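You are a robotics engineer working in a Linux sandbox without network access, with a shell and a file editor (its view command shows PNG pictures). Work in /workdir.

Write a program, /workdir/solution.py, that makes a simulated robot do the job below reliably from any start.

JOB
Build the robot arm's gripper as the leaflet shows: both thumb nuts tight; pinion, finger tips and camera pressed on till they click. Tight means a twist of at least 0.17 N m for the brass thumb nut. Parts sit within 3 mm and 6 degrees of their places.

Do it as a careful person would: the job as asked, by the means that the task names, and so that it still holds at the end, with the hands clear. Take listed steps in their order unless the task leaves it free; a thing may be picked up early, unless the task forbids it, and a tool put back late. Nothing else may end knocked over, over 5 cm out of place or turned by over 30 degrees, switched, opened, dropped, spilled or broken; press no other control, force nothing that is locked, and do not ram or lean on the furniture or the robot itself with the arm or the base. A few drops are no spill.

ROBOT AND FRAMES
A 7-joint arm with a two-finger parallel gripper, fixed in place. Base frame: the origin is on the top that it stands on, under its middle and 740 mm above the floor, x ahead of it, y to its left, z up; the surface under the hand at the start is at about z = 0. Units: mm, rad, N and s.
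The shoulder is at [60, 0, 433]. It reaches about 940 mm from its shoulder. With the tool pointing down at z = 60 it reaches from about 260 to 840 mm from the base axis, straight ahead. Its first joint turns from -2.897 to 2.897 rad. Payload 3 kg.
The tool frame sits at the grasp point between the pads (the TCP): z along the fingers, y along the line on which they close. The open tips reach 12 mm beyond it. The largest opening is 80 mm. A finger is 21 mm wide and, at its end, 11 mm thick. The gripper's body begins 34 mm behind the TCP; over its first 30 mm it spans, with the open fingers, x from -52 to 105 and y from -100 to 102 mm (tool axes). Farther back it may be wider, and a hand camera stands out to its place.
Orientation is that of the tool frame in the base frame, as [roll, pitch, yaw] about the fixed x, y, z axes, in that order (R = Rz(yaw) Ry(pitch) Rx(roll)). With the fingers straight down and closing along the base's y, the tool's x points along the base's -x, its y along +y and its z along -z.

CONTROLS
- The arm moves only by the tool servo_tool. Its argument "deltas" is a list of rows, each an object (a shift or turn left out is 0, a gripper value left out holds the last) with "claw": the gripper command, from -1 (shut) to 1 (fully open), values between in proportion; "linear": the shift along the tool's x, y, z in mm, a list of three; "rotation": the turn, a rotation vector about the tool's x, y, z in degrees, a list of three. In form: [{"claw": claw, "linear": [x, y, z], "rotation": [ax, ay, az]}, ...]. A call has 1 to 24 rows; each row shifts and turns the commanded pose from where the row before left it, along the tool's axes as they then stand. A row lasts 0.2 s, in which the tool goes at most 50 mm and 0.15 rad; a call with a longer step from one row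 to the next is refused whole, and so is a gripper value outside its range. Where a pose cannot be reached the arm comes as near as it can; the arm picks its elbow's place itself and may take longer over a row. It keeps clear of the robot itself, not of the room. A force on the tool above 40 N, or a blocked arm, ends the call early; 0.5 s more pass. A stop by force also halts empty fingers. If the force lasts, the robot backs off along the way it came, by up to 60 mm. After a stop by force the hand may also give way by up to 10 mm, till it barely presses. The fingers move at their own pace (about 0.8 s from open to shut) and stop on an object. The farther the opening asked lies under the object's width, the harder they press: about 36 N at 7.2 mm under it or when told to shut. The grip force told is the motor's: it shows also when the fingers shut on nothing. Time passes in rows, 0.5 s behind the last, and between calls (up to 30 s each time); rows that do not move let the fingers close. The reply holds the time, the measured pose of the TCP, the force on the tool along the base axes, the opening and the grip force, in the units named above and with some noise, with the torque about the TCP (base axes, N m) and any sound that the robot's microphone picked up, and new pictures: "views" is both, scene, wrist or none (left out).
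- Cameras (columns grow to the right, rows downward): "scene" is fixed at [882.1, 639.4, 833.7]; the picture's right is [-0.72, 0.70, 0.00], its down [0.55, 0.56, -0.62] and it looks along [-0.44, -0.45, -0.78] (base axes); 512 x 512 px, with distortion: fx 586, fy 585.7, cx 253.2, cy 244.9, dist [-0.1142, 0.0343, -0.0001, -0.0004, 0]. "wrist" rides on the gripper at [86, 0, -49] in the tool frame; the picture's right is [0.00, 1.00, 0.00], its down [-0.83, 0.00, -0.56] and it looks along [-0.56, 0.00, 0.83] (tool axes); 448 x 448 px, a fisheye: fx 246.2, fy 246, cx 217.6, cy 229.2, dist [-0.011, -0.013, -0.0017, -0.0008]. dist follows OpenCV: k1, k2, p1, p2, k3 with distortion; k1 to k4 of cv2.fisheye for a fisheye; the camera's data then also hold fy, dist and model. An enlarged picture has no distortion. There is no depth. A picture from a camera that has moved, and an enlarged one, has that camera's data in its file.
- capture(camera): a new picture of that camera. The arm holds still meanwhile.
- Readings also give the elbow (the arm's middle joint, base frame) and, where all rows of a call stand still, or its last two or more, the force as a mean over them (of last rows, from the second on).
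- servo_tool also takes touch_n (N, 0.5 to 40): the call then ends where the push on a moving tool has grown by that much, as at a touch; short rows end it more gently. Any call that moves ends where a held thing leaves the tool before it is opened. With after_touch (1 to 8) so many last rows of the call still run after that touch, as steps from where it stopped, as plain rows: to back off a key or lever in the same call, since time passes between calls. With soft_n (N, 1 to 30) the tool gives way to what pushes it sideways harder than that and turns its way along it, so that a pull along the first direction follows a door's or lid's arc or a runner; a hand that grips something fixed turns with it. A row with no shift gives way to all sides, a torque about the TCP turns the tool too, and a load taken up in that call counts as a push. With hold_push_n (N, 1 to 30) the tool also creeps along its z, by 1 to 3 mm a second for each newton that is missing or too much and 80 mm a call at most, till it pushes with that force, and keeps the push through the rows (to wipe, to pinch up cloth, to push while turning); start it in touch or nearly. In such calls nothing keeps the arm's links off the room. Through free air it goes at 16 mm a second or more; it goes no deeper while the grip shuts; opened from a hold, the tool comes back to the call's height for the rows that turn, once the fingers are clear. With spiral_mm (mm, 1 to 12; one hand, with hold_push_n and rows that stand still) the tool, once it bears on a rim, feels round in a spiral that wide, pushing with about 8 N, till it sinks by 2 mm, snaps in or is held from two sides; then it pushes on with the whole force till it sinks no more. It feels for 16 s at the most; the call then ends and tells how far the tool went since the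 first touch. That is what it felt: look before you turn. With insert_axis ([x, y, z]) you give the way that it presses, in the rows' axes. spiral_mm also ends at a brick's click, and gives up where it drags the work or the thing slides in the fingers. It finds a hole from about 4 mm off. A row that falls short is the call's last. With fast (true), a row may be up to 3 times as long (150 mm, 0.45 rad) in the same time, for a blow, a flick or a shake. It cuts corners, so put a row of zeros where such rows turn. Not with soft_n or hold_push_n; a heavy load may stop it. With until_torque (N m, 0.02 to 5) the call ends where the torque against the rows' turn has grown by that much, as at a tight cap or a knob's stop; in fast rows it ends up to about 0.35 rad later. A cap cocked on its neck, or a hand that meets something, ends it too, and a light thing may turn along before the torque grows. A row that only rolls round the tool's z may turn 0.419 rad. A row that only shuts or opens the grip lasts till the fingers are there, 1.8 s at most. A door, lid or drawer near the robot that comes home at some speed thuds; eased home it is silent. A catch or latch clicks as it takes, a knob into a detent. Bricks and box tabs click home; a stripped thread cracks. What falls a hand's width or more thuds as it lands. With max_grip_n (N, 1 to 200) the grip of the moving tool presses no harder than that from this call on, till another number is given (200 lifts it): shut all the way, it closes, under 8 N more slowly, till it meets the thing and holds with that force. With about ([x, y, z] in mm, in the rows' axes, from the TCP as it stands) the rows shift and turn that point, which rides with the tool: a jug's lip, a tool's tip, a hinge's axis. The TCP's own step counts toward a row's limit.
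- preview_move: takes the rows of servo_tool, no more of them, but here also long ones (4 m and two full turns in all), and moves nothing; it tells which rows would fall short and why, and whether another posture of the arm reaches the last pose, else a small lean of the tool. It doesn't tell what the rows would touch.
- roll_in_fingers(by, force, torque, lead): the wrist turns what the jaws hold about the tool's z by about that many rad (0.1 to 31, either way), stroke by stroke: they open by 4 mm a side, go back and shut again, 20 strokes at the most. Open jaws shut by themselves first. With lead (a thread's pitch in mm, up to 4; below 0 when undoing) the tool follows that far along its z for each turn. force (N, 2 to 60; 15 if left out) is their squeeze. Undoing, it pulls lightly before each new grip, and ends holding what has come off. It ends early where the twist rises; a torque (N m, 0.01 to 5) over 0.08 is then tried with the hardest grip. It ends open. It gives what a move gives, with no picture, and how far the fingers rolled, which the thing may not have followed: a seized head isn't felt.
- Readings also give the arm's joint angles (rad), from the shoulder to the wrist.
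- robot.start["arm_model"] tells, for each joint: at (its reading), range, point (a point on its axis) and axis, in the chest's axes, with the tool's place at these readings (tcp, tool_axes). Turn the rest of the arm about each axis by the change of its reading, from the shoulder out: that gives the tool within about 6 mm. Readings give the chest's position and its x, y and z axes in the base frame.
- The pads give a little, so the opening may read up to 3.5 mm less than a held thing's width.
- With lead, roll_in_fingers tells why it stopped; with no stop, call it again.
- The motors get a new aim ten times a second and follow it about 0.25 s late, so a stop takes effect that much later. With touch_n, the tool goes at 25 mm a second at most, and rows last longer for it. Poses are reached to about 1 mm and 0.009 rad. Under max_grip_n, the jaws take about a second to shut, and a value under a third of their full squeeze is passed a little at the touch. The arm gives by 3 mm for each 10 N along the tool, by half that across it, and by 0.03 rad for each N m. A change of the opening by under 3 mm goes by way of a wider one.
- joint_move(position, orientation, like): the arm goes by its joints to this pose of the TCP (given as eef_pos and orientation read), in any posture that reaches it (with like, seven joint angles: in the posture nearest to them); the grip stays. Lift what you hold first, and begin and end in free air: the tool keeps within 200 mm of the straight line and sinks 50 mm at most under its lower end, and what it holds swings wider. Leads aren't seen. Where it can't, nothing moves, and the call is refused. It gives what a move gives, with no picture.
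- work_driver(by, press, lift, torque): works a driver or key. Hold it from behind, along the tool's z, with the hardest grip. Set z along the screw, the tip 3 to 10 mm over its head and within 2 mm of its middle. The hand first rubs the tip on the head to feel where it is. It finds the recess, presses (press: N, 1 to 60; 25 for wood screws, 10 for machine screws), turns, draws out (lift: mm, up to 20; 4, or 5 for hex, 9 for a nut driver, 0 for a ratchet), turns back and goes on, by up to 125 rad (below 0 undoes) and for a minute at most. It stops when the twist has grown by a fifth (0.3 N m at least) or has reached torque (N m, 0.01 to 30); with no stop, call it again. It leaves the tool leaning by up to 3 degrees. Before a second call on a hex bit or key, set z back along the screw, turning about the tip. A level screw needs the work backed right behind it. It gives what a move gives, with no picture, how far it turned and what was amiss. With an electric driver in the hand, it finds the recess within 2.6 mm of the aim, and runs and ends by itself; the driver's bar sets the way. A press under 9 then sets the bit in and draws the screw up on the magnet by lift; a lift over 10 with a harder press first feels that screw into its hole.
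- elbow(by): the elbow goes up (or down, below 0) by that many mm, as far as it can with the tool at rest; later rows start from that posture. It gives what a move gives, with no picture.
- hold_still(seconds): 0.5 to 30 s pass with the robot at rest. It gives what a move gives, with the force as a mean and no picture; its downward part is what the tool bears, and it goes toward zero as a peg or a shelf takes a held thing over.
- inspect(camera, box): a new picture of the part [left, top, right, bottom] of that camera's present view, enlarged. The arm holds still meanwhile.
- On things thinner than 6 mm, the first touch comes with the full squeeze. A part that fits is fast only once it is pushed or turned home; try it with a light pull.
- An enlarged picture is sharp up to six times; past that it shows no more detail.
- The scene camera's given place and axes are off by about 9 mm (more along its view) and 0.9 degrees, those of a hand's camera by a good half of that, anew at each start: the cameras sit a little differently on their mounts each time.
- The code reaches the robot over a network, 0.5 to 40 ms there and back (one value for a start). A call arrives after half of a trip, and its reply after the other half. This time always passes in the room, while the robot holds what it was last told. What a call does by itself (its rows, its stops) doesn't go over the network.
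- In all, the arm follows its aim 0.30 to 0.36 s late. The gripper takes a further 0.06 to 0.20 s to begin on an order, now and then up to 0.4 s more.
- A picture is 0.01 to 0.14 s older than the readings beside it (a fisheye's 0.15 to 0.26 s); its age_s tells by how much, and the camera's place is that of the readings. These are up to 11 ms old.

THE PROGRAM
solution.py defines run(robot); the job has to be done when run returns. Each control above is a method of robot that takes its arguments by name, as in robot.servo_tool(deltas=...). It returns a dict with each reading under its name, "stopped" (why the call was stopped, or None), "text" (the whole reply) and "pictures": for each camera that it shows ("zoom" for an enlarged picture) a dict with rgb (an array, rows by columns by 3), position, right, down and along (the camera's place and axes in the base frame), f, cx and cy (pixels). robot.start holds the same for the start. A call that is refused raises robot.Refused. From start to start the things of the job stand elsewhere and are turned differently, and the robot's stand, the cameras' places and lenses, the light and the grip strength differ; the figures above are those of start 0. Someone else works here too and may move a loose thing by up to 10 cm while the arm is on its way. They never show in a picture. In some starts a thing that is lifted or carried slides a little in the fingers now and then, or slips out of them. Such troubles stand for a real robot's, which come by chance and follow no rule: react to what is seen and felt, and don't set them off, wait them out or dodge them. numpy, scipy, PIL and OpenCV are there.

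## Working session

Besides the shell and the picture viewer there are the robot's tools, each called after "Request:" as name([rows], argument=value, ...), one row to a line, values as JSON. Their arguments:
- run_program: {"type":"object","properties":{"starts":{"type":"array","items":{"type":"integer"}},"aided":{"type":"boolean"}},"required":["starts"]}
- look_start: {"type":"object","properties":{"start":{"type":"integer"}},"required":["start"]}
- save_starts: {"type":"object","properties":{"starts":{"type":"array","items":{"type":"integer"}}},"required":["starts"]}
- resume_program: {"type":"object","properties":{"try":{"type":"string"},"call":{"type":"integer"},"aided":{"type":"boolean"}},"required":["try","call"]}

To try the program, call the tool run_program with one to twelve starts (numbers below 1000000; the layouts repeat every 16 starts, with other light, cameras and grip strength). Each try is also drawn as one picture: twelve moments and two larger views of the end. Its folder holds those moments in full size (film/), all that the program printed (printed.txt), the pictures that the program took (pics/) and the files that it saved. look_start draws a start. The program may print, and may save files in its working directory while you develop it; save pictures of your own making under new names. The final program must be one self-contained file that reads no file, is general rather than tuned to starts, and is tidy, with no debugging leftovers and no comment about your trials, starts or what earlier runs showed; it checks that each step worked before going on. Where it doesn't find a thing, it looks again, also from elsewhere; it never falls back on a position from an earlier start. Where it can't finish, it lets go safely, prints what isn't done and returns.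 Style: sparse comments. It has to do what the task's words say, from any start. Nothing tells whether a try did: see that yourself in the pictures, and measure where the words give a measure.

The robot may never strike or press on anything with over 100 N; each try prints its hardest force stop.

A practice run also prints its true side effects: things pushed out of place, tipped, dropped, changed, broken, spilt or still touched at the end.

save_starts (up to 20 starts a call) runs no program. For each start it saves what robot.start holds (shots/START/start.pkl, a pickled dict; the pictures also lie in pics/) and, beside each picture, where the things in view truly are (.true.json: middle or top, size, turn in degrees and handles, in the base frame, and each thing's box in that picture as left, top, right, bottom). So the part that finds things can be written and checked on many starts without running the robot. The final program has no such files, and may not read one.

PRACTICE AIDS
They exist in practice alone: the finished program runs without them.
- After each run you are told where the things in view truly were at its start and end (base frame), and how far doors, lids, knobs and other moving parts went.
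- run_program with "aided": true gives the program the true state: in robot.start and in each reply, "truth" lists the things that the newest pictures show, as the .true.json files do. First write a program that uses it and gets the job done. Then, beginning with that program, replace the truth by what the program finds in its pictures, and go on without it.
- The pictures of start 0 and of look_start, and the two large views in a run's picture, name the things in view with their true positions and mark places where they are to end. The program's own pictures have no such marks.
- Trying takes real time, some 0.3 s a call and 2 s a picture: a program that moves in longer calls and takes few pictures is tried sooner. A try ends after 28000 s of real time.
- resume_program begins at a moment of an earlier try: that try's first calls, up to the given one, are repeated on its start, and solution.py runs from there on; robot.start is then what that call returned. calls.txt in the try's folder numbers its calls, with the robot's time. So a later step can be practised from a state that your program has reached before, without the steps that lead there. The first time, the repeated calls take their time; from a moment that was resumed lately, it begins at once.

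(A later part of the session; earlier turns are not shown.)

```bash
cd /workdir; wc -l dev/*.py; cat dev/geo.py dev/models.py
```

```text
   252 dev/arm.py
    28 dev/ba0.py
    54 dev/base.py
    61 dev/dbg.py
    38 dev/debug.py
    56 dev/exp_arm.py
    15 dev/exp_roll.py
   310 dev/geo.py
   270 dev/geo_old.py
   192 dev/job0.py
   287 dev/job1.py
    25 dev/mk_layouts.py
    86 dev/models.py
    47 dev/models_old.py
    10 dev/mont.py
   131 dev/plan.py
    11 dev/show.py
    13 dev/show2.py
    13 dev/show3.py
   200 dev/sight.py
    19 dev/t_hand.py
    21 dev/t_house.py
    58 dev/t_parts.py
    24 dev/t_plan.py
    28 dev/t_scene.py
    16 dev/t_steps.py
    32 dev/t_survey.py
    15 dev/tri.py
  2312 total
from functools import cached_property

import cv2
import numpy as np
from scipy.spatial import ConvexHull, cKDTree
from scipy.spatial.transform import Rotation


# ---------------------------------------------------------------- frames

def turn(vector):
    return Rotation.from_rotvec(np.asarray(vector, float)).as_matrix()


def frame(place=(0, 0, 0), axes=None):
    T = np.eye(4)
    T[:3, 3] = place
    if axes is not None:
        T[:3, :3] = axes
    return T


def flat(x, y, z, yaw):
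    return frame((x, y, z), turn((0, 0, yaw)))


def apply(T, points):
    return np.asarray(points, float) @ T[:3, :3].T + T[:3, 3]


def inverse(T):
    return frame(-T[:3, :3].T @ T[:3, 3], T[:3, :3].T)


def shifted(T, by):
    return frame(T[:3, 3] + by, T[:3, :3])


def yaw_of(T):
    return np.arctan2(T[1, 0], T[0, 0])


def wrap(angle, period=2 * np.pi):
    return (angle + period / 2) % period - period / 2


def rotation_between(A, B):
    """The rotation vector, in base axes, that takes A's axes to B's."""
    return Rotation.from_matrix(B[:3, :3] @ A[:3, :3].T).as_rotvec()


# ---------------------------------------------------------------- solids

class Solid:
    """A convex body: the hull of its corners, grown by a radius."""

    def __init__(self, corners, radius=0.0):
        self.corners = np.asarray(corners, float)
        self.radius = radius


def prism(outline, z0, z1, radius=0.0):
    return Solid([(x, y, z) for z in {z0 + radius, z1 - radius} for x, y in outline], radius)


def box(x0, x1, y0, y1, z0, z1, radius=0.0):
    r = radius
    return prism([(x, y) for x in (x0 + r, x1 - r) for y in (y0 + r, y1 - r)], z0, z1, r)


def circle(x, y, r, n=36):
    a = np.arange(n) * 2 * np.pi / n
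    return np.c_[x + r * np.cos(a), y + r * np.sin(a)]


def rod(x, y, r, z0, z1, radius=0.0):
    return prism(circle(x, y, r - radius), z0, z1, radius)


def rounded(hx, hy, r):
    ring = circle(0, 0, r, 24) @ turn((0, 0, np.pi / 24))[:2, :2] / np.cos(np.pi / 24)
    return ring + np.sign(ring) * (hx - r, hy - r)


def surface(solids, spacing):
    """Points all over the faces of the solids."""
    points = []
    for solid in solids:
        hull = ConvexHull(solid.corners)
        for corners, plane in zip(solid.corners[hull.simplices], hull.equations):
            n = int(np.linalg.norm(corners - corners[[1, 2, 0]], axis=1).max() / spacing) + 1
            shares = np.array([(i, j, n - i - j) for i in range(n + 1) for j in range(n + 1 - i)]) / n
            points.append(shares @ corners + plane[:3] * solid.radius)
    points = np.concatenate(points)
    points = points[np.argsort(-np.abs(points).sum(1))]
    return points[np.unique(np.round(points / spacing), axis=0, return_index=True)[1]]


def bounds(solids):
    return (np.min([s.corners.min(0) - s.radius for s in solids], 0),
            np.max([s.corners.max(0) + s.radius for s in solids], 0))


def distance_to_block(origin, rays, solid, T, margin=0.0):
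    """How far the rays go before they meet the solid's bounding box; inf where they miss it."""
    low, high = bounds([solid])
    start, along = apply(inverse(T), origin), rays @ T[:3, :3] + 1e-9
    a, b = (low - margin - start) / along, (high + margin - start) / along
    enter, leave = np.minimum(a, b).max(1), np.maximum(a, b).min(1)
    return np.where((enter < leave) & (leave > 0), enter, np.inf)


def behind(eye, points, blocks):
    """Which of the points the blocks hide from the eye."""
    ways = np.linalg.norm(points - eye, axis=1)
    hidden = np.zeros(len(points), bool)
    for solid, T in blocks:
        hidden |= distance_to_block(eye, (points - eye) / ways[:, None], solid, T, 0.5) < ways - 3
    return hidden


# ---------------------------------------------------------------- pictures

class View:
    """A picture with its camera, and the solids of the hand where they show in it."""

    def __init__(self, picture):
        self.picture = picture
        self.rgb = np.asarray(picture['rgb'])
        self.focal = np.array([picture['f'], picture.get('fy', picture['f'])])
        self.centre = np.array([picture['cx'], picture['cy']])
        self.model = picture.get('model')
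        self.dist = np.asarray(picture.get('dist', ()), float)
        axes = np.array([picture['right'], picture['down'], picture['along']], float)
        u, _, vt = np.linalg.svd(axes)
        self.pose = frame(picture['position'], (u @ vt).T)
        self.inks = {}
        self.hand = []

    def depth(self, points):
        return (points - self.pose[:3, 3]) @ self.pose[:3, 2]

    def project(self, points):
        q = (np.atleast_2d(points) - self.pose[:3, 3]) @ self.pose[:3, :3]
        if self.model == 'fisheye':
            r = np.maximum(np.hypot(q[:, 0], q[:, 1]), 1e-9)
            t = np.arctan2(r, q[:, 2])
            xy = q[:, :2] * (t * np.polyval([*self.dist[::-1], 1], np.minimum(t * t, 2)) / r)[:, None]
        else:
            xy = q[:, :2] / np.maximum(q[:, 2:], 1e-3)
            if self.model:
                r2 = np.minimum((xy ** 2).sum(1, keepdims=True), 1)
                xy = xy * (1 + self.dist[0] * r2 + self.dist[1] * r2 ** 2)
        return xy * self.focal + self.centre

    def rays(self, pixels):
        seen = (np.atleast_2d(pixels) - self.centre) / self.focal
        if self.model == 'fisheye':
            r = np.maximum(np.linalg.norm(seen, axis=1), 1e-9)
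            t = r
            for _ in range(6):
                t = r / np.polyval([*self.dist[::-1], 1], np.minimum(t * t, 2))
            q = np.c_[seen * (np.sin(t) / r)[:, None], np.cos(t)]
        else:
            xy = seen
            for _ in range(6 if self.model else 0):
                r2 = (xy ** 2).sum(1, keepdims=True)
                xy = seen / (1 + self.dist[0] * r2 + self.dist[1] * r2 ** 2)
            q = np.c_[xy, np.ones(len(xy))]
        return q / np.linalg.norm(q, axis=1, keepdims=True) @ self.pose[:3, :3].T

    def on_level(self, pixels, z):
        rays = self.rays(pixels)
        return self.pose[:3, 3] + rays * ((z - self.pose[2, 3]) / np.minimum(rays[:, 2], -0.02))[:, None]

    def ink(self, name):
        """A one-channel picture in which the named colour is high."""
        if name not in self.inks:
            rgb = cv2.GaussianBlur(self.rgb.astype(np.float32), (0, 0), 0.8)
            r, g, b = np.moveaxis(rgb, 2, 0)
            total = r + g + b + 45
            self.inks[name] = {
                'light': lambda: total / total.mean() / 2,
                'dark': lambda: -total / total.mean() / 2,
                'black': lambda: -1.5 * (2 * g - r - b) / total - total / total.mean() / 2,
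                'white': lambda: (r - 0.3 * g) / total.mean() * 2,
                'blue': lambda: (2 * b - r - g) / total,
                'warm': lambda: 2 * (r - b) / total,
                'green': lambda: 3 * (2 * g - r - b) / total - total / total.mean() / 3,
            }[name]()
        return self.inks[name]


def sample(image, pixels):
    pixels = pixels.astype(np.float32)
    return cv2.remap(image, pixels[..., 0], pixels[..., 1], cv2.INTER_LINEAR, borderMode=cv2.BORDER_REPLICATE)


def hull_of(view, solid, T):
    """The solid's outline in the picture: corner numbers, pixels, outward normals, radius in pixels."""
    corners = apply(T, solid.corners)
    pixels = view.project(corners)
    order = cv2.convexHull(pixels.astype(np.float32), returnPoints=False)[:, 0]
    ring = pixels[order]
    sides = np.roll(ring, -1, 0) - ring
    normals = np.c_[sides[:, 1], -sides[:, 0]] / np.maximum(np.linalg.norm(sides, axis=1, keepdims=True), 1e-9)
    return order, ring, normals, solid.radius * view.focal[0] / max(view.depth(corners.mean(0)), 1)


def within(hull, pixels, margin):
    _, ring, normals, radius = hull
    return (pixels @ normals.T - (ring * normals).sum(1)).max(1) < radius + margin


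def outline(view, solids, T, hiding=(), spacing=4.0):
    """Points on the joint outline of the solids: in their frame, normals in the picture, radii."""
    hulls = [hull_of(view, s, T) for s in solids]
    points, normals, radii, owner = [], [], [], []
    for i, (solid, (order, ring, outward, _)) in enumerate(zip(solids, hulls)):
        ends = np.r_[0, np.cumsum(np.linalg.norm(np.roll(ring, -1, 0) - ring, axis=1))]
        at = np.linspace(0, ends[-1], int(np.clip(ends[-1] / spacing, 4, 400)), endpoint=False) + 1e-3
        side = np.clip(np.searchsorted(ends, at) - 1, 0, len(order) - 1)
        share = ((at - ends[side]) / np.maximum(np.diff(ends)[side], 1e-9))[:, None]
        points.append(solid.corners[order[side]] * (1 - share) + solid.corners[np.roll(order, -1)[side]] * share)
        normals.append(outward[side])
        radii.append(np.full(len(at), solid.radius))
        owner.append(np.full(len(at), i))
    points, normals, radii, owner = map(np.concatenate, (points, normals, radii, owner))
    pixels = edge_pixels(view, apply(T, points), normals, radii)
    keep = ((pixels > 4) & (pixels < np.array(view.rgb.shape[1::-1]) - 5)).all(1)
    for i, hull in enumerate(hulls):
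        keep &= (owner == i) | ~within(hull, pixels + 2 * normals, 0.3)
    for solid, place in view.hand:
        keep &= ~within(hull_of(view, solid, place), pixels, 5)
    keep &= ~behind(view.pose[:3, 3], apply(T, points), hiding)
    return points[keep], normals[keep], radii[keep]


def edge_pixels(view, points, normals, radii):
    """Where rounded edges show: a sphere off the lens axis is drawn wider."""
    rays = points - view.pose[:3, 3]
    across = np.c_[-normals[:, 1], normals[:, 0], np.zeros(len(normals))] @ view.pose[:3, :3].T
    out = np.cross(across, rays)
    out /= np.maximum(np.linalg.norm(out, axis=1, keepdims=True), 1e-9)
    return view.project(points + out * radii[:, None])


def find_edges(view, ink, pixels, normals, reach):
    """The offsets along the normals at which the ink drops most, and the size of the drop."""
    steps = np.arange(-reach - 3, reach + 3.1, 0.5)
    line = pixels[:, None] + normals[:, None] * steps[:, None]
    side = np.c_[-normals[:, 1], normals[:, 0]][:, None]
    level = sum(sample(view.ink(ink), line + k * side) for k in (-1, 0, 1)) / 3
    drop = level[:, :-4] - level[:, 4:]
    at = steps[2:-2]
    best = np.argmax((drop * np.exp(-0.5 * (at / (reach + 1)) ** 2))[:, 2:-2], axis=1) + 2
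    rows = np.arange(len(pixels))
    strength = drop[rows, best]
    colour = sum(sample(view.rgb.astype(np.float32), line + k * side) for k in (-1, 0, 1))
    change = np.linalg.norm(colour[:, :-4] - colour[:, 4:], axis=2)
    near = best[:, None] + np.arange(-2, 3)
    best = np.clip(best + np.argmax(change[rows[:, None], near], axis=1) - 2, 1, len(at) - 2)
    a, b, c = (change[rows, best + k] for k in (-1, 0, 1))
    return at[best] + 0.25 * np.clip((a - c) / np.minimum(a - 2 * b + c, -1e-6), -2, 2), strength


def fit_edges(scene, start, spread, reaches=(12, 8, 5, 3, 3)):
    """Fits parameters so that model outlines meet the edges in pictures.

    scene(x) lists (view, pose, features, hiding), a feature being (solids, ink); spread is
    how far each parameter is expected to lie from its start. Returns the parameters, the
    share of the outline that was matched, and the parameters' standard errors.
    """
    start, spread = np.asarray(start, float), np.asarray(spread, float)
    x = start.copy()
    step = np.minimum(spread * 1e-3, 1e-3)
    for reach in reaches:
        marks = []
        for i, (view, T, features, hiding) in enumerate(scene(x)):
            found = []
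            for solids, ink in features:
                points, normals, radii = outline(view, solids, T, hiding)
                if len(points):
                    pixels = edge_pixels(view, apply(T, points), normals, radii)
                    offset, strength = find_edges(view, ink, pixels, normals, reach)
                    bulge = ((pixels - view.project(apply(T, points))) * normals).sum(1)
                    leeway = np.maximum(0.45 * view.focal[0] / np.linalg.norm(apply(T, points) - view.pose[:3, 3], axis=1), 1.5)
                    found.append((points, normals, (pixels * normals).sum(1) + offset - bulge, strength, leeway))
            if found:
                marks.append((i, *map(np.concatenate, zip(*found))))
        if not marks:
            return x, 0.0, spread

        def misses(x):
            now = scene(x)
            return np.concatenate([(now[i][0].project(apply(now[i][1], p)) * n).sum(1) - at for i, p, n, at, *_ in marks])

        trust = np.clip((np.concatenate([m[4] for m in marks]) - 0.01) / 0.05, 0, 1)
        miss = misses(x)
        J = np.array([(misses(x + d) - miss) / d.sum() for d in np.diag(step)]).T
        move = np.zeros(len(x))
        for scale in np.geomspace(reach, max(reach / 4, 0.7), 8):
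            left = miss + J @ move
            weight = trust / (1 + (left / scale) ** 2) ** 2 / 9
            H = J.T @ (J * weight[:, None]) + np.diag(spread ** -2.0)
            move = -np.linalg.solve(H, J.T @ (miss * weight) + (x - start) / spread ** 2)
        x = x + move
    scene(x)
    matched = np.mean((np.abs(miss + J @ move) < np.concatenate([m[5] for m in marks])) & (trust > 0.3))
    return x, matched, np.sqrt(np.diag(np.linalg.inv(H)))


# ---------------------------------------------------------------- the kit
# Each part has its origin on its underside. The housing's is on the table, under the servo's
# shaft, with the camera's peg at +x, +y.

DECK, RIM, POST_TOP, STUD_TOP = 34.8, 40.5, 59.5, 74.6
STUDS = (46.0, -46.0)
PEG = (50.0, 48.0)
JAW_POST = 38.0


def jaw_solids():
    teeth = [prism([(x - 2.1, 18.8), (x + 2.1, 18.8), (x + 0.5, 14.1), (x - 0.5, 14.1), (x, 21)], 0, 24)
             for x in -72.7 + 2 * np.pi * np.arange(12)]
    return [box(-76, 5, 18.8, 30.9, 0, 24), box(-5, 5, -8, 20, 14.5, 24), box(-5, 5, -8, 8, 14.5, 43.8),
            box(-2.9, 2.9, -5, 5, 42, 56.8, 0.5), *teeth]


def pinion_solids():
    tooth = np.array([(12.5, -1.7), (12.5, 1.7), (16, 1.35), (16, -1.35), (17.9, 0.5), (17.9, -0.5)])
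    return [rod(0, 0, 13.5, 1, 11.2), *[prism(tooth @ turn((0, 0, k * np.pi / 8))[:2, :2], 1, 11.2) for k in range(16)]]


SOLIDS = {
    'housing': [box(-83.8, 83.8, -58, 58, 0, 6), prism(rounded(66, 57, 6.5), 6, DECK),
                *[rod(0, y, 7.4, DECK, POST_TOP) for y in STUDS], *[rod(0, y, 2.9, POST_TOP, STUD_TOP, 0.5) for y in STUDS],
                *[box(*sides, DECK, RIM) for sides in ((-66, 66, 31.4, 34.9), (-66, 66, -34.9, -31.4), (62, 66, -34.9, 34.9),
                                                       (-66, -62, -34.9, 34.9), (20, 62, -13.7, 13.7), (-62, -40, -13.7, 13.7))]],
    'peg': [box(PEG[0] - 4, PEG[0] + 4, PEG[1] - 4, PEG[1] + 4, DECK, 46.4, 0.4)],
    'servo': [box(-30, 10, -10, 10, 0, 37.2, 0.5), box(-37, 17, -9.8, 9.8, 27.8, 29.8, 0.3),
              rod(0, 0, 6.3, 36, 39.6), rod(0, 0, 3, 39.1, 46.2, 0.5)],
    'pinion': pinion_solids(),
    'jaw': jaw_solids(),
    'bridge': [prism(rounded(18.5, 56.5, 8.5), 0, 4, 0.5), box(-8, 8, -14, 14, 0, 16, 1)],
    'nut': [rod(0, 0, 12.15, 4.5, 14), rod(0, 0, 7, 0, 5)],
    'tip': [box(-7.5, 7.5, -10, 10, 0, 23.2, 1.8)],
    'camera': [box(-9, 9, -9, 9, 0, 22.3, 1.6), rod(0, 0, 6.5, 21, 27.8, 0.5)],
    'leaflet': [box(-210, 210, -3, 0, 0, 297)],
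    'stand': [box(-180, 147, -135, 215, 70, 100), rod(0, 0, 109, 0, 70)],
}
LEAFLET_LEAN = frame(axes=turn((0.47, 0, 0)))
POCKET = box(-30.5, 10.5, -10.5, 10.5, DECK, DECK)

# Outlines that show as edges, each with the ink that is higher inside it.
FEATURES = {
    'housing': [(SOLIDS['housing'], 'white'), (SOLIDS['peg'], 'dark'), ([POCKET], 'dark'),
                ([box(20.1, 62, -13.7, 13.7, 40.2, 40.2)], 'light'), ([box(-62, -40.1, -13.7, 13.7, 40.2, 40.2)], 'light'),
                ([box(-62, 62, -31.4, 31.4, RIM, RIM)], 'dark')],
    'servo': [(SOLIDS['servo'][:3], 'dark'), (SOLIDS['servo'][3:], 'warm')],
    'pinion': [(SOLIDS['pinion'], 'warm')],
    'jaw': [(SOLIDS['jaw'], 'blue')],
    'bridge': [(SOLIDS['bridge'], 'dark'), ([rod(0, y, 3.5, 4, 4) for y in STUDS], 'dark')],
    'nut': [(SOLIDS['nut'], 'warm'), ([rod(0, 0, 3.65, 14, 14)], 'dark')],
    'tip': [(SOLIDS['tip'], 'warm')],
    'camera': [(SOLIDS['camera'][:1], 'green'), (SOLIDS['camera'][1:], 'black')],
}
COUNT = {'bridge': 1, 'servo': 1, 'pinion': 1, 'jaw': 2, 'nut': 2, 'tip': 2, 'camera': 1}
SYMMETRY = {'housing': 2, 'servo': 1, 'pinion': 16, 'jaw': 1, 'bridge': 2, 'nut': 24, 'tip': 2, 'camera': 4}
SURFACES = {kind: surface(solids, {'leaflet': 12, 'stand': 8}.get(kind, 3)) for kind, solids in SOLIDS.items()}


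class Thing:
    def __init__(self, kind, pose, score=1.0):
        self.kind, self.pose, self.score = kind, pose, score
        self.grade = 0.0

    def overlaps(self, other):
        large = {self.kind, other.kind} <= {'servo', 'bridge'} or self.kind == other.kind == 'jaw'
        return np.linalg.norm((self.middle - other.middle)[:2]) < (30 if large else 12)

    @property
    def middle(self):
        return apply(self.pose, np.mean(bounds(SOLIDS[self.kind]), 0))

    @property
    def radius(self):
        return np.linalg.norm(np.ptp(SURFACES[self.kind], axis=0)) / 2

    @property
    def points(self):
        return apply(self.pose, SURFACES[self.kind])

    @property
    def blocks(self):
        return [(solid, self.pose) for solid in SOLIDS[self.kind][:8 if self.kind == 'housing' else 4]]
```

```bash
cd /workdir; cat dev/sight.py dev/arm.py
```

```text
# ---------------------------------------------------------------- finding things

def table_tint(view):
    """The table's colour in this picture, or None if too little of it shows."""
    r, g, b = np.moveaxis(view.rgb.astype(np.float32), 2, 0)
    green = (g > 1.12 * r) & (g > 1.02 * b) & (g > 30)
    return np.median(tints(view)[green], 0) if green.mean() > 0.03 else None


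def tints(view):
    r, g, b = np.moveaxis(np.log(cv2.GaussianBlur(view.rgb.astype(np.float32), (0, 0), 0.6) + 8), 2, 0)
    return np.dstack([r - g, b - g, g])


def colour_masks(view, table):
    red, blue, light = np.moveaxis(tints(view) - table, 2, 0)
    hue, strength = np.degrees(np.arctan2(blue, red)), np.hypot(red, blue)
    bare = ((strength < 0.1) & (light > -0.9)).astype(np.float32)
    light = light - cv2.blur(light * bare, (81, 81)) / (cv2.blur(bare, (81, 81)) + 0.01)
    plain = (hue > -8) & (hue < 58) & (strength > 0.16) & (strength < 0.48)
    grey = (red > -0.06) & (strength < 0.48) & (light < np.where(plain, -0.02, -0.7))
    return {
        'table': (strength < 0.12) & (light > -0.65),
        'white': plain & (light > -0.3),
        'servo': grey,
        'bridge': grey,
        'jaw': (hue > 75) & (hue < 135) & (strength > 0.3),
        'tip': (hue > -12) & (hue < 15) & (strength > 0.55),
        'pinion': (hue > -40) & (hue < -12) & (strength > 0.45),
        'nut': (hue > -85) & (hue < -40) & (strength > 0.35),
        'camera': (hue > -178) & (hue < -115) & (strength > 0.13) & (light < 0.1),
    }


def covered(view, blocks, margin):
    """The pixels in which any of the blocks shows, or the rim of the lens."""
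    rows, columns = view.rgb.shape[:2]
    grid = np.stack(np.meshgrid(np.arange(1.5, columns, 4), np.arange(1.5, rows, 4)), -1)
    rays = view.rays(grid.reshape(-1, 2))
    hit = rays @ view.pose[:3, 2] < 0.56
    for solid, T in blocks:
        hit |= np.isfinite(distance_to_block(view.pose[:3, 3], rays, solid, T, margin))
    return cv2.resize(hit.reshape(grid.shape[:2]).astype(np.float32), (columns, rows)) > 0.3


def silhouette(view, solids, T, scale=1.0):
    """The solids drawn on a small patch, and the patch's corner in the scaled picture."""
    rings = [view.project(apply(T, s.corners + s.radius * np.sign(s.corners - s.corners.mean(0)))) * scale for s in solids]
    corner = np.floor(np.concatenate(rings).min(0)).astype(int) - 5
    size = np.clip(np.ceil(np.concatenate(rings).max(0)).astype(int) + 6 - corner, 1, 2000)
    patch = np.zeros(size[::-1], np.uint8)
    for ring in rings:
        cv2.fillConvexPoly(patch, cv2.convexHull(np.round((ring - corner) * 16).astype(np.int32)), 1, shift=4)
    return patch, corner


def cut(image, corner, size):
    """A part of the image; zero where it lies outside."""
    shift = np.float32([[1, 0, -corner[0]], [0, 1, -corner[1]]])
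    return cv2.warpAffine(image, shift, (int(size[0]), int(size[1])), flags=cv2.INTER_NEAREST)


def match(view, evidence, kind, poses, reach):
    """Slides the kind's silhouette, in each pose, over evidence (+1 its colour, -1 not, 0 unknown)."""
    solids = SOLIDS[kind]
    low, high = bounds(solids)
    middle = Thing(kind, poses[0]).middle
    per_mm = np.linalg.norm(np.diff(view.project([middle, middle + view.pose[:3, 0]]), axis=0))
    scale = min(1.0, 55 / (np.linalg.norm(high - low) * per_mm))
    small = cv2.warpAffine(cv2.GaussianBlur(evidence, (0, 0), 0.4 / scale), np.float32([[scale, 0, 0], [0, scale, 0]]),
                           tuple(int(n * scale) + 1 for n in evidence.shape[::-1]))
    slack = int(reach * per_mm * scale) + 2
    best = Thing(kind, poses[0], -1.0)
    for T in poses:
        patch, corner = silhouette(view, solids, T, scale)
        ring = cv2.dilate(patch, np.ones((7, 7), np.uint8)) - patch
        near = cut(small, corner - slack, np.array(patch.shape[::-1]) + 2 * slack)
        score = (cv2.matchTemplate(near, patch.astype(np.float32), cv2.TM_CCORR)
                 - cv2.matchTemplate(np.maximum(near, 0), ring.astype(np.float32), cv2.TM_CCORR)) / max(patch.sum(), 1)
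        _, top, _, at = cv2.minMaxLoc(score)
        if top > best.score:
            middle = Thing(kind, T).middle
            moved = view.on_level(view.project(middle) + (np.array(at) - slack) / scale, middle[2])[0]
            best = Thing(kind, shifted(T, moved - middle), top)
    return best


def turned_poses(kind, place, count=24):
    """The kind upright with its middle over place, in all turns that look different."""
    middle = np.mean(bounds(SOLIDS[kind]), 0) * (1, 1, 0)
    period = 2 * np.pi / SYMMETRY[kind]
    turns = 1 if kind == 'nut' else max(count // SYMMETRY[kind], 4)
    return [flat(*place[:2], 0, k * period / turns) @ frame(-middle) for k in range(turns)]


def refine(view, thing, hiding=(), reaches=(8, 5, 3, 3)):
    """The thing after a fit of its place and turn; its score is the share of its outline found."""
    def pose(x):
        return shifted(thing.pose, (x[0], x[1], 0)) @ frame(axes=turn(thing.pose[2, :3] * x[2]))
    x, matched, _ = fit_edges(lambda x: [(view, pose(x), FEATURES[thing.kind], hiding)], np.zeros(3), (4, 4, 0.15), reaches)
    return Thing(thing.kind, pose(x), matched)


def with_shaft(view, brass, T, score):
    """A servo at T, scored by whether brass shows where its shaft would be."""
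    patch, corner = silhouette(view, [rod(0, 0, 6, 38, 47)], T)
    return Thing('servo', T, score + (0.1 if cut(brass.astype(np.uint8), corner, patch.shape[::-1])[patch > 0].any() else -0.2))


def spot(view, table, hiding, kinds=COUNT):
    """The loose parts that stand on the table in this picture."""
    masks = colour_masks(view, table)
    blind = covered(view, hiding, 3)
    coloured = np.any([masks[kind] for kind in ('jaw', 'tip', 'pinion', 'nut', 'camera')], 0)
    found = []
    for kind in kinds:
        low, high = bounds(SOLIDS[kind])
        evidence = np.where(blind, 0, np.where(masks[kind], 1, np.where(coloured, -0.2, -1))).astype(np.float32)
        if kind in ('camera', 'servo', 'nut'):
            evidence[(evidence < 0) & ~masks['table']] = 0.0
        if kind == 'camera':
            evidence[masks['servo'] & ~blind] = 0.7
        tried = ~masks[kind]
        for _ in range(8):
            count, labels, stats, centres = cv2.connectedComponentsWithStats(((evidence > 0) & ~tried).astype(np.uint8))
            places = view.on_level(centres, 0.4 * high[2])
            area = stats[:, 4] * (np.linalg.norm(places - view.pose[:3, 3], axis=1) / view.focal[0]) ** 2
            area /= np.prod(np.sort(high - low)[1:])
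            likely = [i for i in range(1, count) if 0.1 < area[i] < 5 and stats[i, 4] > 12 and np.hypot(*places[i, :2]) < 1050]
            if not likely:
                break
            i = min(likely, key=lambda i: abs(np.log(area[i] / 0.8)))
            thing = match(view, evidence, kind, turned_poses(kind, places[i]), 0.5 * np.linalg.norm(high - low))
            thing = match(view, evidence, kind, [thing.pose @ flat(0, 0, 0, a) for a in (0, -0.13, -0.065, 0.065, 0.13)], 8)
            if kind == 'servo':
                thing = max((with_shaft(view, masks['nut'], T, thing.score)
                             for T in (thing.pose, thing.pose @ flat(-20, 0, 0, np.pi))), key=lambda t: t.score)
            patch, corner = silhouette(view, SOLIDS[kind], thing.pose)
            ring = cv2.dilate(patch, np.ones((9, 9), np.uint8)) > patch
            on_table = cut(masks['table'].astype(np.uint8), corner, patch.shape[::-1])[ring].mean()
            if thing.score > 0.3 and on_table > 0.25:
                found.append(thing)
                taken = cut(cv2.dilate(patch, np.ones((3, 3), np.uint8)), -corner, blind.shape[::-1]) > 0
                evidence[taken] = 0
                blind |= taken & (kind == 'bridge' and thing.score > 0.55)
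            else:
                tried |= labels == i
    kept = []
    for thing in sorted(found, key=lambda t: -t.score):
        if not any(thing.overlaps(other) for other in kept):
            kept.append(thing)
    return kept


CELL = 5.0
GROUND = np.dstack([*np.meshgrid(*[np.arange(-220, 220) * CELL] * 2), np.zeros((440, 440))])


def ground_map(view, image, z=0.0):
    """The image as seen from above, at a level, in the cells of GROUND."""
    places = GROUND + (0, 0, z)
    pixels = view.project(places.reshape(-1, 3)).reshape(*places.shape[:2], 2)
    seen = ((pixels > 0) & (pixels < np.array(image.shape[::-1]) - 1)).all(2) & (view.depth(places) > 50)
    return sample(image.astype(np.float32), pixels) * seen


def find_housing(view, table):
    """A white block with table all round it; which end is which is left open."""
    masks = colour_masks(view, table)
    radius = np.hypot(*np.mgrid[-28:29, -28:29]) * CELL
    disc, ring = radius < 55, (radius > 112) & (radius < 140)
    white, green = ground_map(view, masks['white'], 20), ground_map(view, masks['table'], 20)
    score = cv2.filter2D(white, -1, disc / disc.sum()) * cv2.filter2D(green, -1, ring / ring.sum())
    place = GROUND[np.unravel_index(np.argmax(score), score.shape)]
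    evidence = np.where(masks['white'], 1, np.where(masks['table'], -1, 0.2)).astype(np.float32)
    housing = match(view, evidence, 'housing', turned_poses('housing', place, 48), 40)
    return housing if score.max() > 0.35 and housing.score > 0.5 else None


def find_leaflet(view, table, housing):
    """The leaflet, by its lower edge: white behind it, table in front and beyond both ends."""
    masks = colour_masks(view, table)
    white, green = ground_map(view, masks['white']), ground_map(view, masks['table'])
    row, column = np.round(housing.pose[1::-1, 3] / CELL + len(white) / 2).astype(int)
    white, green, places = (m[max(row - 130, 0):row + 130, max(column - 130, 0):column + 130] for m in (white, green, GROUND))
    down_rows, across = np.mgrid[-52:53, -52:53] * CELL
    best, found = 0.45, None
    for yaw in np.radians(np.arange(0, 360, 3)):
        x, y = across * np.cos(yaw) + down_rows * np.sin(yaw), down_rows * np.cos(yaw) - across * np.sin(yaw)
        behind, front = (np.abs(x) < 205) & (y < 0) & (y > -45), (np.abs(x) < 210) & (y > 0) & (y < 20)
        ends = (np.abs(np.abs(x) - 230) < 18) & (np.abs(y + 5) < 8)
        score = (cv2.filter2D(white, -1, behind / behind.sum())
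                 * cv2.filter2D(green, -1, 0.7 * front / front.sum() + 0.3 * ends / ends.sum()))
        score *= (housing.pose[:2, 3] - places[..., :2]) @ (-np.sin(yaw), np.cos(yaw)) > 60
        if score.max() > best:
            best = score.max()
            found = Thing('leaflet', flat(*places[np.unravel_index(np.argmax(score), score.shape)], yaw) @ LEAFLET_LEAN, best)
    return found


# ---------------------------------------------------------------- the arm's shape and reach

SHOULDER = np.array([60.0, 0.0, 433.0])
UP = np.array([0.0, 0.0, 1.0])
GIVE = 0.3  # mm per N along the tool


def down(yaw):
    c, s = np.cos(yaw), np.sin(yaw)
    return np.array([[c, s, 0], [s, -c, 0], [0, 0, -1.0]])


def backed(T, by):
    return shifted(T, -by * T[:3, 2])


def raised(T, height):
    return shifted(T, UP * max(height - T[2, 3], 0))


def lean_of(T):
    axis = np.cross(-UP, T[:3, 2])
    return axis / max(np.linalg.norm(axis), 1e-9) * np.arctan2(np.linalg.norm(axis), -T[2, 2])


def bearing(place):
    return np.arctan2(place[1] - SHOULDER[1], place[0] - SHOULDER[0])


def wrist_turn(T):
    """How far the hand is turned on the arm, counted so that its blind sector is never crossed."""
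    return wrap(yaw_of(turn(-lean_of(T)) @ T[:3, :3]) - np.pi - bearing(T[:3, 3]) - 0.785) + 0.785


def wrist_of(T):
    flange = T[:3, 3] - 207 * T[:3, 2]
    inward = np.cross(T[:3, 2], np.cross(SHOULDER - flange, T[:3, 2]))
    return flange + 88 * inward / np.linalg.norm(inward)


def in_reach(T):
    return 220 < np.linalg.norm(wrist_of(T) - SHOULDER) < 708 and -1.9 < wrist_turn(T) < 3.45


# The hand in the tool frame, as blocks (x0, x1, y0, y1, front) that reach back for good.
HAND_BODY = np.array([(-35, 35, -104, 104, -28), (-55, 0, -24, 24, -42.5), (-45, 0, -60, 60, -40),
                      (79, 103, -15, 15, -46), (0, 103, -15, 15, -57), (-70, 70, -70, 70, -100)])


def hand_blocks(opening):
    h = opening / 2
    fingers = [(-10.5, 10.5, *sorted((side * h, side * (h + thick))), front)
               for side in (-1, 1) for thick, front in ((11.5, 12), (23, -3.5), (28, -19.5))]
    return np.vstack([fingers, HAND_BODY])


def hand_solids(opening):
    """What shows of the hand in its own camera."""
    h = opening / 2
    fingers = [Solid([(x, side * y, z) for x in (-10.5, 10.5) for y, z in section])
               for side in (-1, 1) for section in (((h, 12), (h + 11.5, 12), (h, -9), (h + 12, -9)),
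                                                   ((h + 7, -3), (h + 13, -3), (h + 12, -34), (h + 27, -34), (h + 27, -20)))]
    return [*fingers, box(-32, 32, -102, 102, -100, -33)]


def line_between(A, B, step):
    """Poses on the straight way from A to B, one to a row."""
    shift, spin = (B - A)[:3, 3], rotation_between(A, B)
    rows = int(max(np.linalg.norm(shift) / step, np.linalg.norm(spin) / 0.13)) + 1
    return [frame(A[:3, 3] + u * shift, turn(u * spin) @ A[:3, :3]) for u in np.arange(1, rows + 1) / rows]


def rows_through(start, poses):
    steps = [inverse(A) @ B for A, B in zip([start, *poses], poses)]
    return [{'linear': D[:3, 3].tolist(), 'rotation': Rotation.from_matrix(D[:3, :3]).as_rotvec(degrees=True).tolist()}
            for D in steps]


class Chain:
    """The arm's joints."""

    def __init__(self, start):
        model = start['arm_model']
        chest = frame(start['chest position'], np.array(start['chest axes']).T)
        self.zero, self.limits = np.array(model['at']), np.array(model['range']).T
        self.points, self.axes = apply(chest, model['point']), np.array(model['axis']) @ chest[:3, :3].T
        self.tool = chest @ frame(model['tcp'], np.array(model['tool_axes']).T)

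    def forward(self, angles):
        T, axes, points = np.eye(4), [], []
        for point, axis, R in zip(self.points, self.axes, turn(self.axes * (angles - self.zero)[:, None])):
            axes.append(T[:3, :3] @ axis)
            points.append(apply(T, point))
            T = T @ frame(point - R @ point, R)
        return T @ self.tool, np.array(axes), np.array(points)

    def posture(self, T):
        """Joint angles for the pose, with the elbow up and the forearm untwisted; None if out of reach."""
        angles = np.array([bearing(wrist_of(T)), 0.4, 0, 2.2, 0, 0.5, -wrist_turn(T)])
        freedom = np.diag([1, 1, 0.3, 1, 0.3, 1, 1])
        for _ in range(60):
            now, axes, points = self.forward(angles)
            miss = np.r_[(T - now)[:3, 3] / 300, rotation_between(now, T)]
            if np.linalg.norm(miss) < 1e-3:
                return angles
            J = np.vstack([np.cross(axes, now[:3, 3] - points).T / 300, axes.T])
            step = freedom @ J.T @ np.linalg.solve(J @ freedom @ J.T + 0.002 * np.eye(6), miss)
            angles = np.clip(angles + step / max(np.abs(step).max() / 0.3, 1), self.limits[0] + 0.04, self.limits[1] - 0.04)
        return None


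# ---------------------------------------------------------------- driving the arm

class Arm:
    def __init__(self, robot):
        self.robot = robot
        self.chain = Chain(robot.start)
        self.clicked = False
        self.note(robot.start)
        self.aim = self.pose.copy()
        self.lens = View(robot.start['pictures']['wrist'])
        self.mount = inverse(self.pose) @ self.lens.pose
        self.at_rest = True

    def note(self, reply):
        self.reply = reply
        self.pose = frame(reply['eef_pos'], Rotation.from_euler('xyz', reply['orientation']).as_matrix())
        self.angles = np.array(reply['joint angles'])
        self.width = reply['grip_width']
        self.force = np.array(reply.get('mean force', reply['contact_force']))
        self.clicked |= 'snap' in reply['text'] or 'click' in reply['text']

    def follow(self, poses, **options):
        """Runs through the poses; False if the call was cut short."""
        rows = rows_through(self.aim, poses)
        self.at_rest = False
        for first in range(0, len(rows), 24):
            self.note(self.robot.servo_tool(deltas=rows[first:first + 24], **options))
            if self.reply['stopped'] or 'commanded pose' in self.reply['text']:
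                self.aim = self.pose.copy()
                return False
        self.aim = poses[-1] if np.linalg.norm((poses[-1] - self.pose)[:3, 3]) < 15 else self.pose.copy()
        return True

    def move(self, T, step=45.0, rest=0, **options):
        done = self.follow(line_between(self.aim, T, step) + [T] * rest, **options)
        self.at_rest = done and rest > 1
        return done

    def along(self, corners):
        """Goes in straight lines through the corners."""
        poses = [T for A, B in zip(corners, corners[1:]) if not np.allclose(A, B) for T in line_between(A, B, 30)]
        return not poses or self.follow(poses)

    def swing(self, T, angles):
        """Goes to T by the joints; False if that is refused or cut short."""
        try:
            self.note(self.robot.joint_move(position=T[:3, 3].tolist(), like=angles.tolist(),
                                            orientation=Rotation.from_matrix(T[:3, :3]).as_euler('xyz').tolist()))
        except self.robot.Refused:
            return False
        self.at_rest = False
        self.aim = self.pose.copy() if self.reply['stopped'] else T
        return not self.reply['stopped']

    def spin(self, to, place):
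        """Turns the last joint alone to that angle, ending with the TCP at place."""
        angles = np.r_[self.angles[:6], to]
        return self.swing(frame(place, down(yaw_of(self.pose) + self.angles[6] - to)), angles)

    def press(self, force, rows=6, **options):
        self.follow([self.aim] * rows, hold_push_n=force, **options)
        self.aim = backed(self.pose, -GIVE * abs(self.force[2]))

    def ease_off(self):
        self.move(backed(self.aim, GIVE * abs(self.force[2])))

    def settle(self, T, within=0.4):
        """Goes to T and takes out what the arm misses it by."""
        self.move(T, 20, rest=2)
        for _ in range(3):
            miss, askew = (T - self.pose)[:3, 3], rotation_between(self.pose, T)
            if np.hypot(*miss[:2]) < within and np.linalg.norm(askew) < 0.012:
                break
            self.move(frame(self.aim[:3, 3] + 0.7 * miss, turn(0.6 * askew) @ self.aim[:3, :3]), rest=2)

    def grip(self, opening, force=200):
        self.note(self.robot.servo_tool(deltas=[{'claw': float(np.clip(opening / 40 - 1, -1, 1))}], max_grip_n=force))

    def twist(self):
        """The torque about the upright that the tool bears, as a mean of a few readings."""
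        return abs(np.mean([self.robot.hold_still(seconds=0.5)['moment'][2] for _ in range(4)]))

    def pixel_of(self, points, T):
        self.lens.pose = T @ self.mount
        return self.lens.project(points)

    def look(self, point, half):
        """An enlarged picture that spans `half` mm to each side of the point."""
        if not self.at_rest:
            self.note(self.robot.hold_still(seconds=0.5))
            self.at_rest = True
        centre = self.pixel_of(point, self.pose)[0]
        reach = max(np.arctan2(half, np.linalg.norm(point - self.lens.pose[:3, 3])) * self.lens.focal[0], 30)
        if reach > 125:
            view = View(self.robot.capture(camera='wrist')['pictures']['wrist'])
        else:
            centre = np.clip(centre, reach, len(self.lens.rgb) - reach)
            box = [int(v) for v in (*(centre - reach), *(centre + reach))]
            view = View(self.robot.inspect(camera='wrist', box=box)['pictures']['zoom'])
        view.tool, view.pose = self.pose.copy(), self.pose @ self.mount
        view.hand = [(solid, view.tool) for solid in hand_solids(self.width)]
        return view


# ---------------------------------------------------------------- what stands about

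class Room:
    def __init__(self):
        self.housing = None
        self.fixed = [Thing('stand', np.eye(4))]
        self.fitted = []
        self.loose = []
        self.bare = np.zeros(GROUND.shape[:2], bool)

    def points(self, without=None):
        return np.concatenate([thing.points for thing in self.fixed + self.fitted + self.loose if thing is not without])

    def blocks(self):
        return [block for thing in self.fixed + self.fitted for block in thing.blocks]


def clearance(T, blocks, points, most=15.0):
    """How far the hand at T, and the forearm, stay from the points and the table."""
    corners = np.array([(x, y, front) for x0, x1, y0, y1, front in blocks for x in (x0, x1) for y in (y0, y1)])
    heights = apply(T, corners)[:, 2]
    least = min(most, heights[np.abs(corners[:, 2] - 12) > 0.1].min())
    local = (points - T[:3, 3]) @ T[:3, :3]
    local = local[(np.abs(local[:, 0] - 20) < 90 + most) & (np.abs(local[:, 1]) < 104 + most) & (local[:, 2] < blocks[:, 4].max() + most)]
    for x0, x1, y0, y1, front in blocks:
        x, y, z = local[local[:, 2] < front + least].T
        if len(x):
            gaps = np.maximum([np.abs(x - (x0 + x1) / 2) - (x1 - x0) / 2, np.abs(y - (y0 + y1) / 2) - (y1 - y0) / 2, z - front], 0)
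            least = min(least, np.sqrt((gaps ** 2).sum(0).min()))
    wrist = wrist_of(T)
    high = points[points[:, 2] > wrist[2] - 90]
    for joint in (wrist, 0.8 * wrist + 0.2 * SHOULDER, T[:3, 3] - 207 * T[:3, 2]):
        if len(high):
            least = min(least, np.linalg.norm(high - joint, axis=1).min() - 72)
    return least
```

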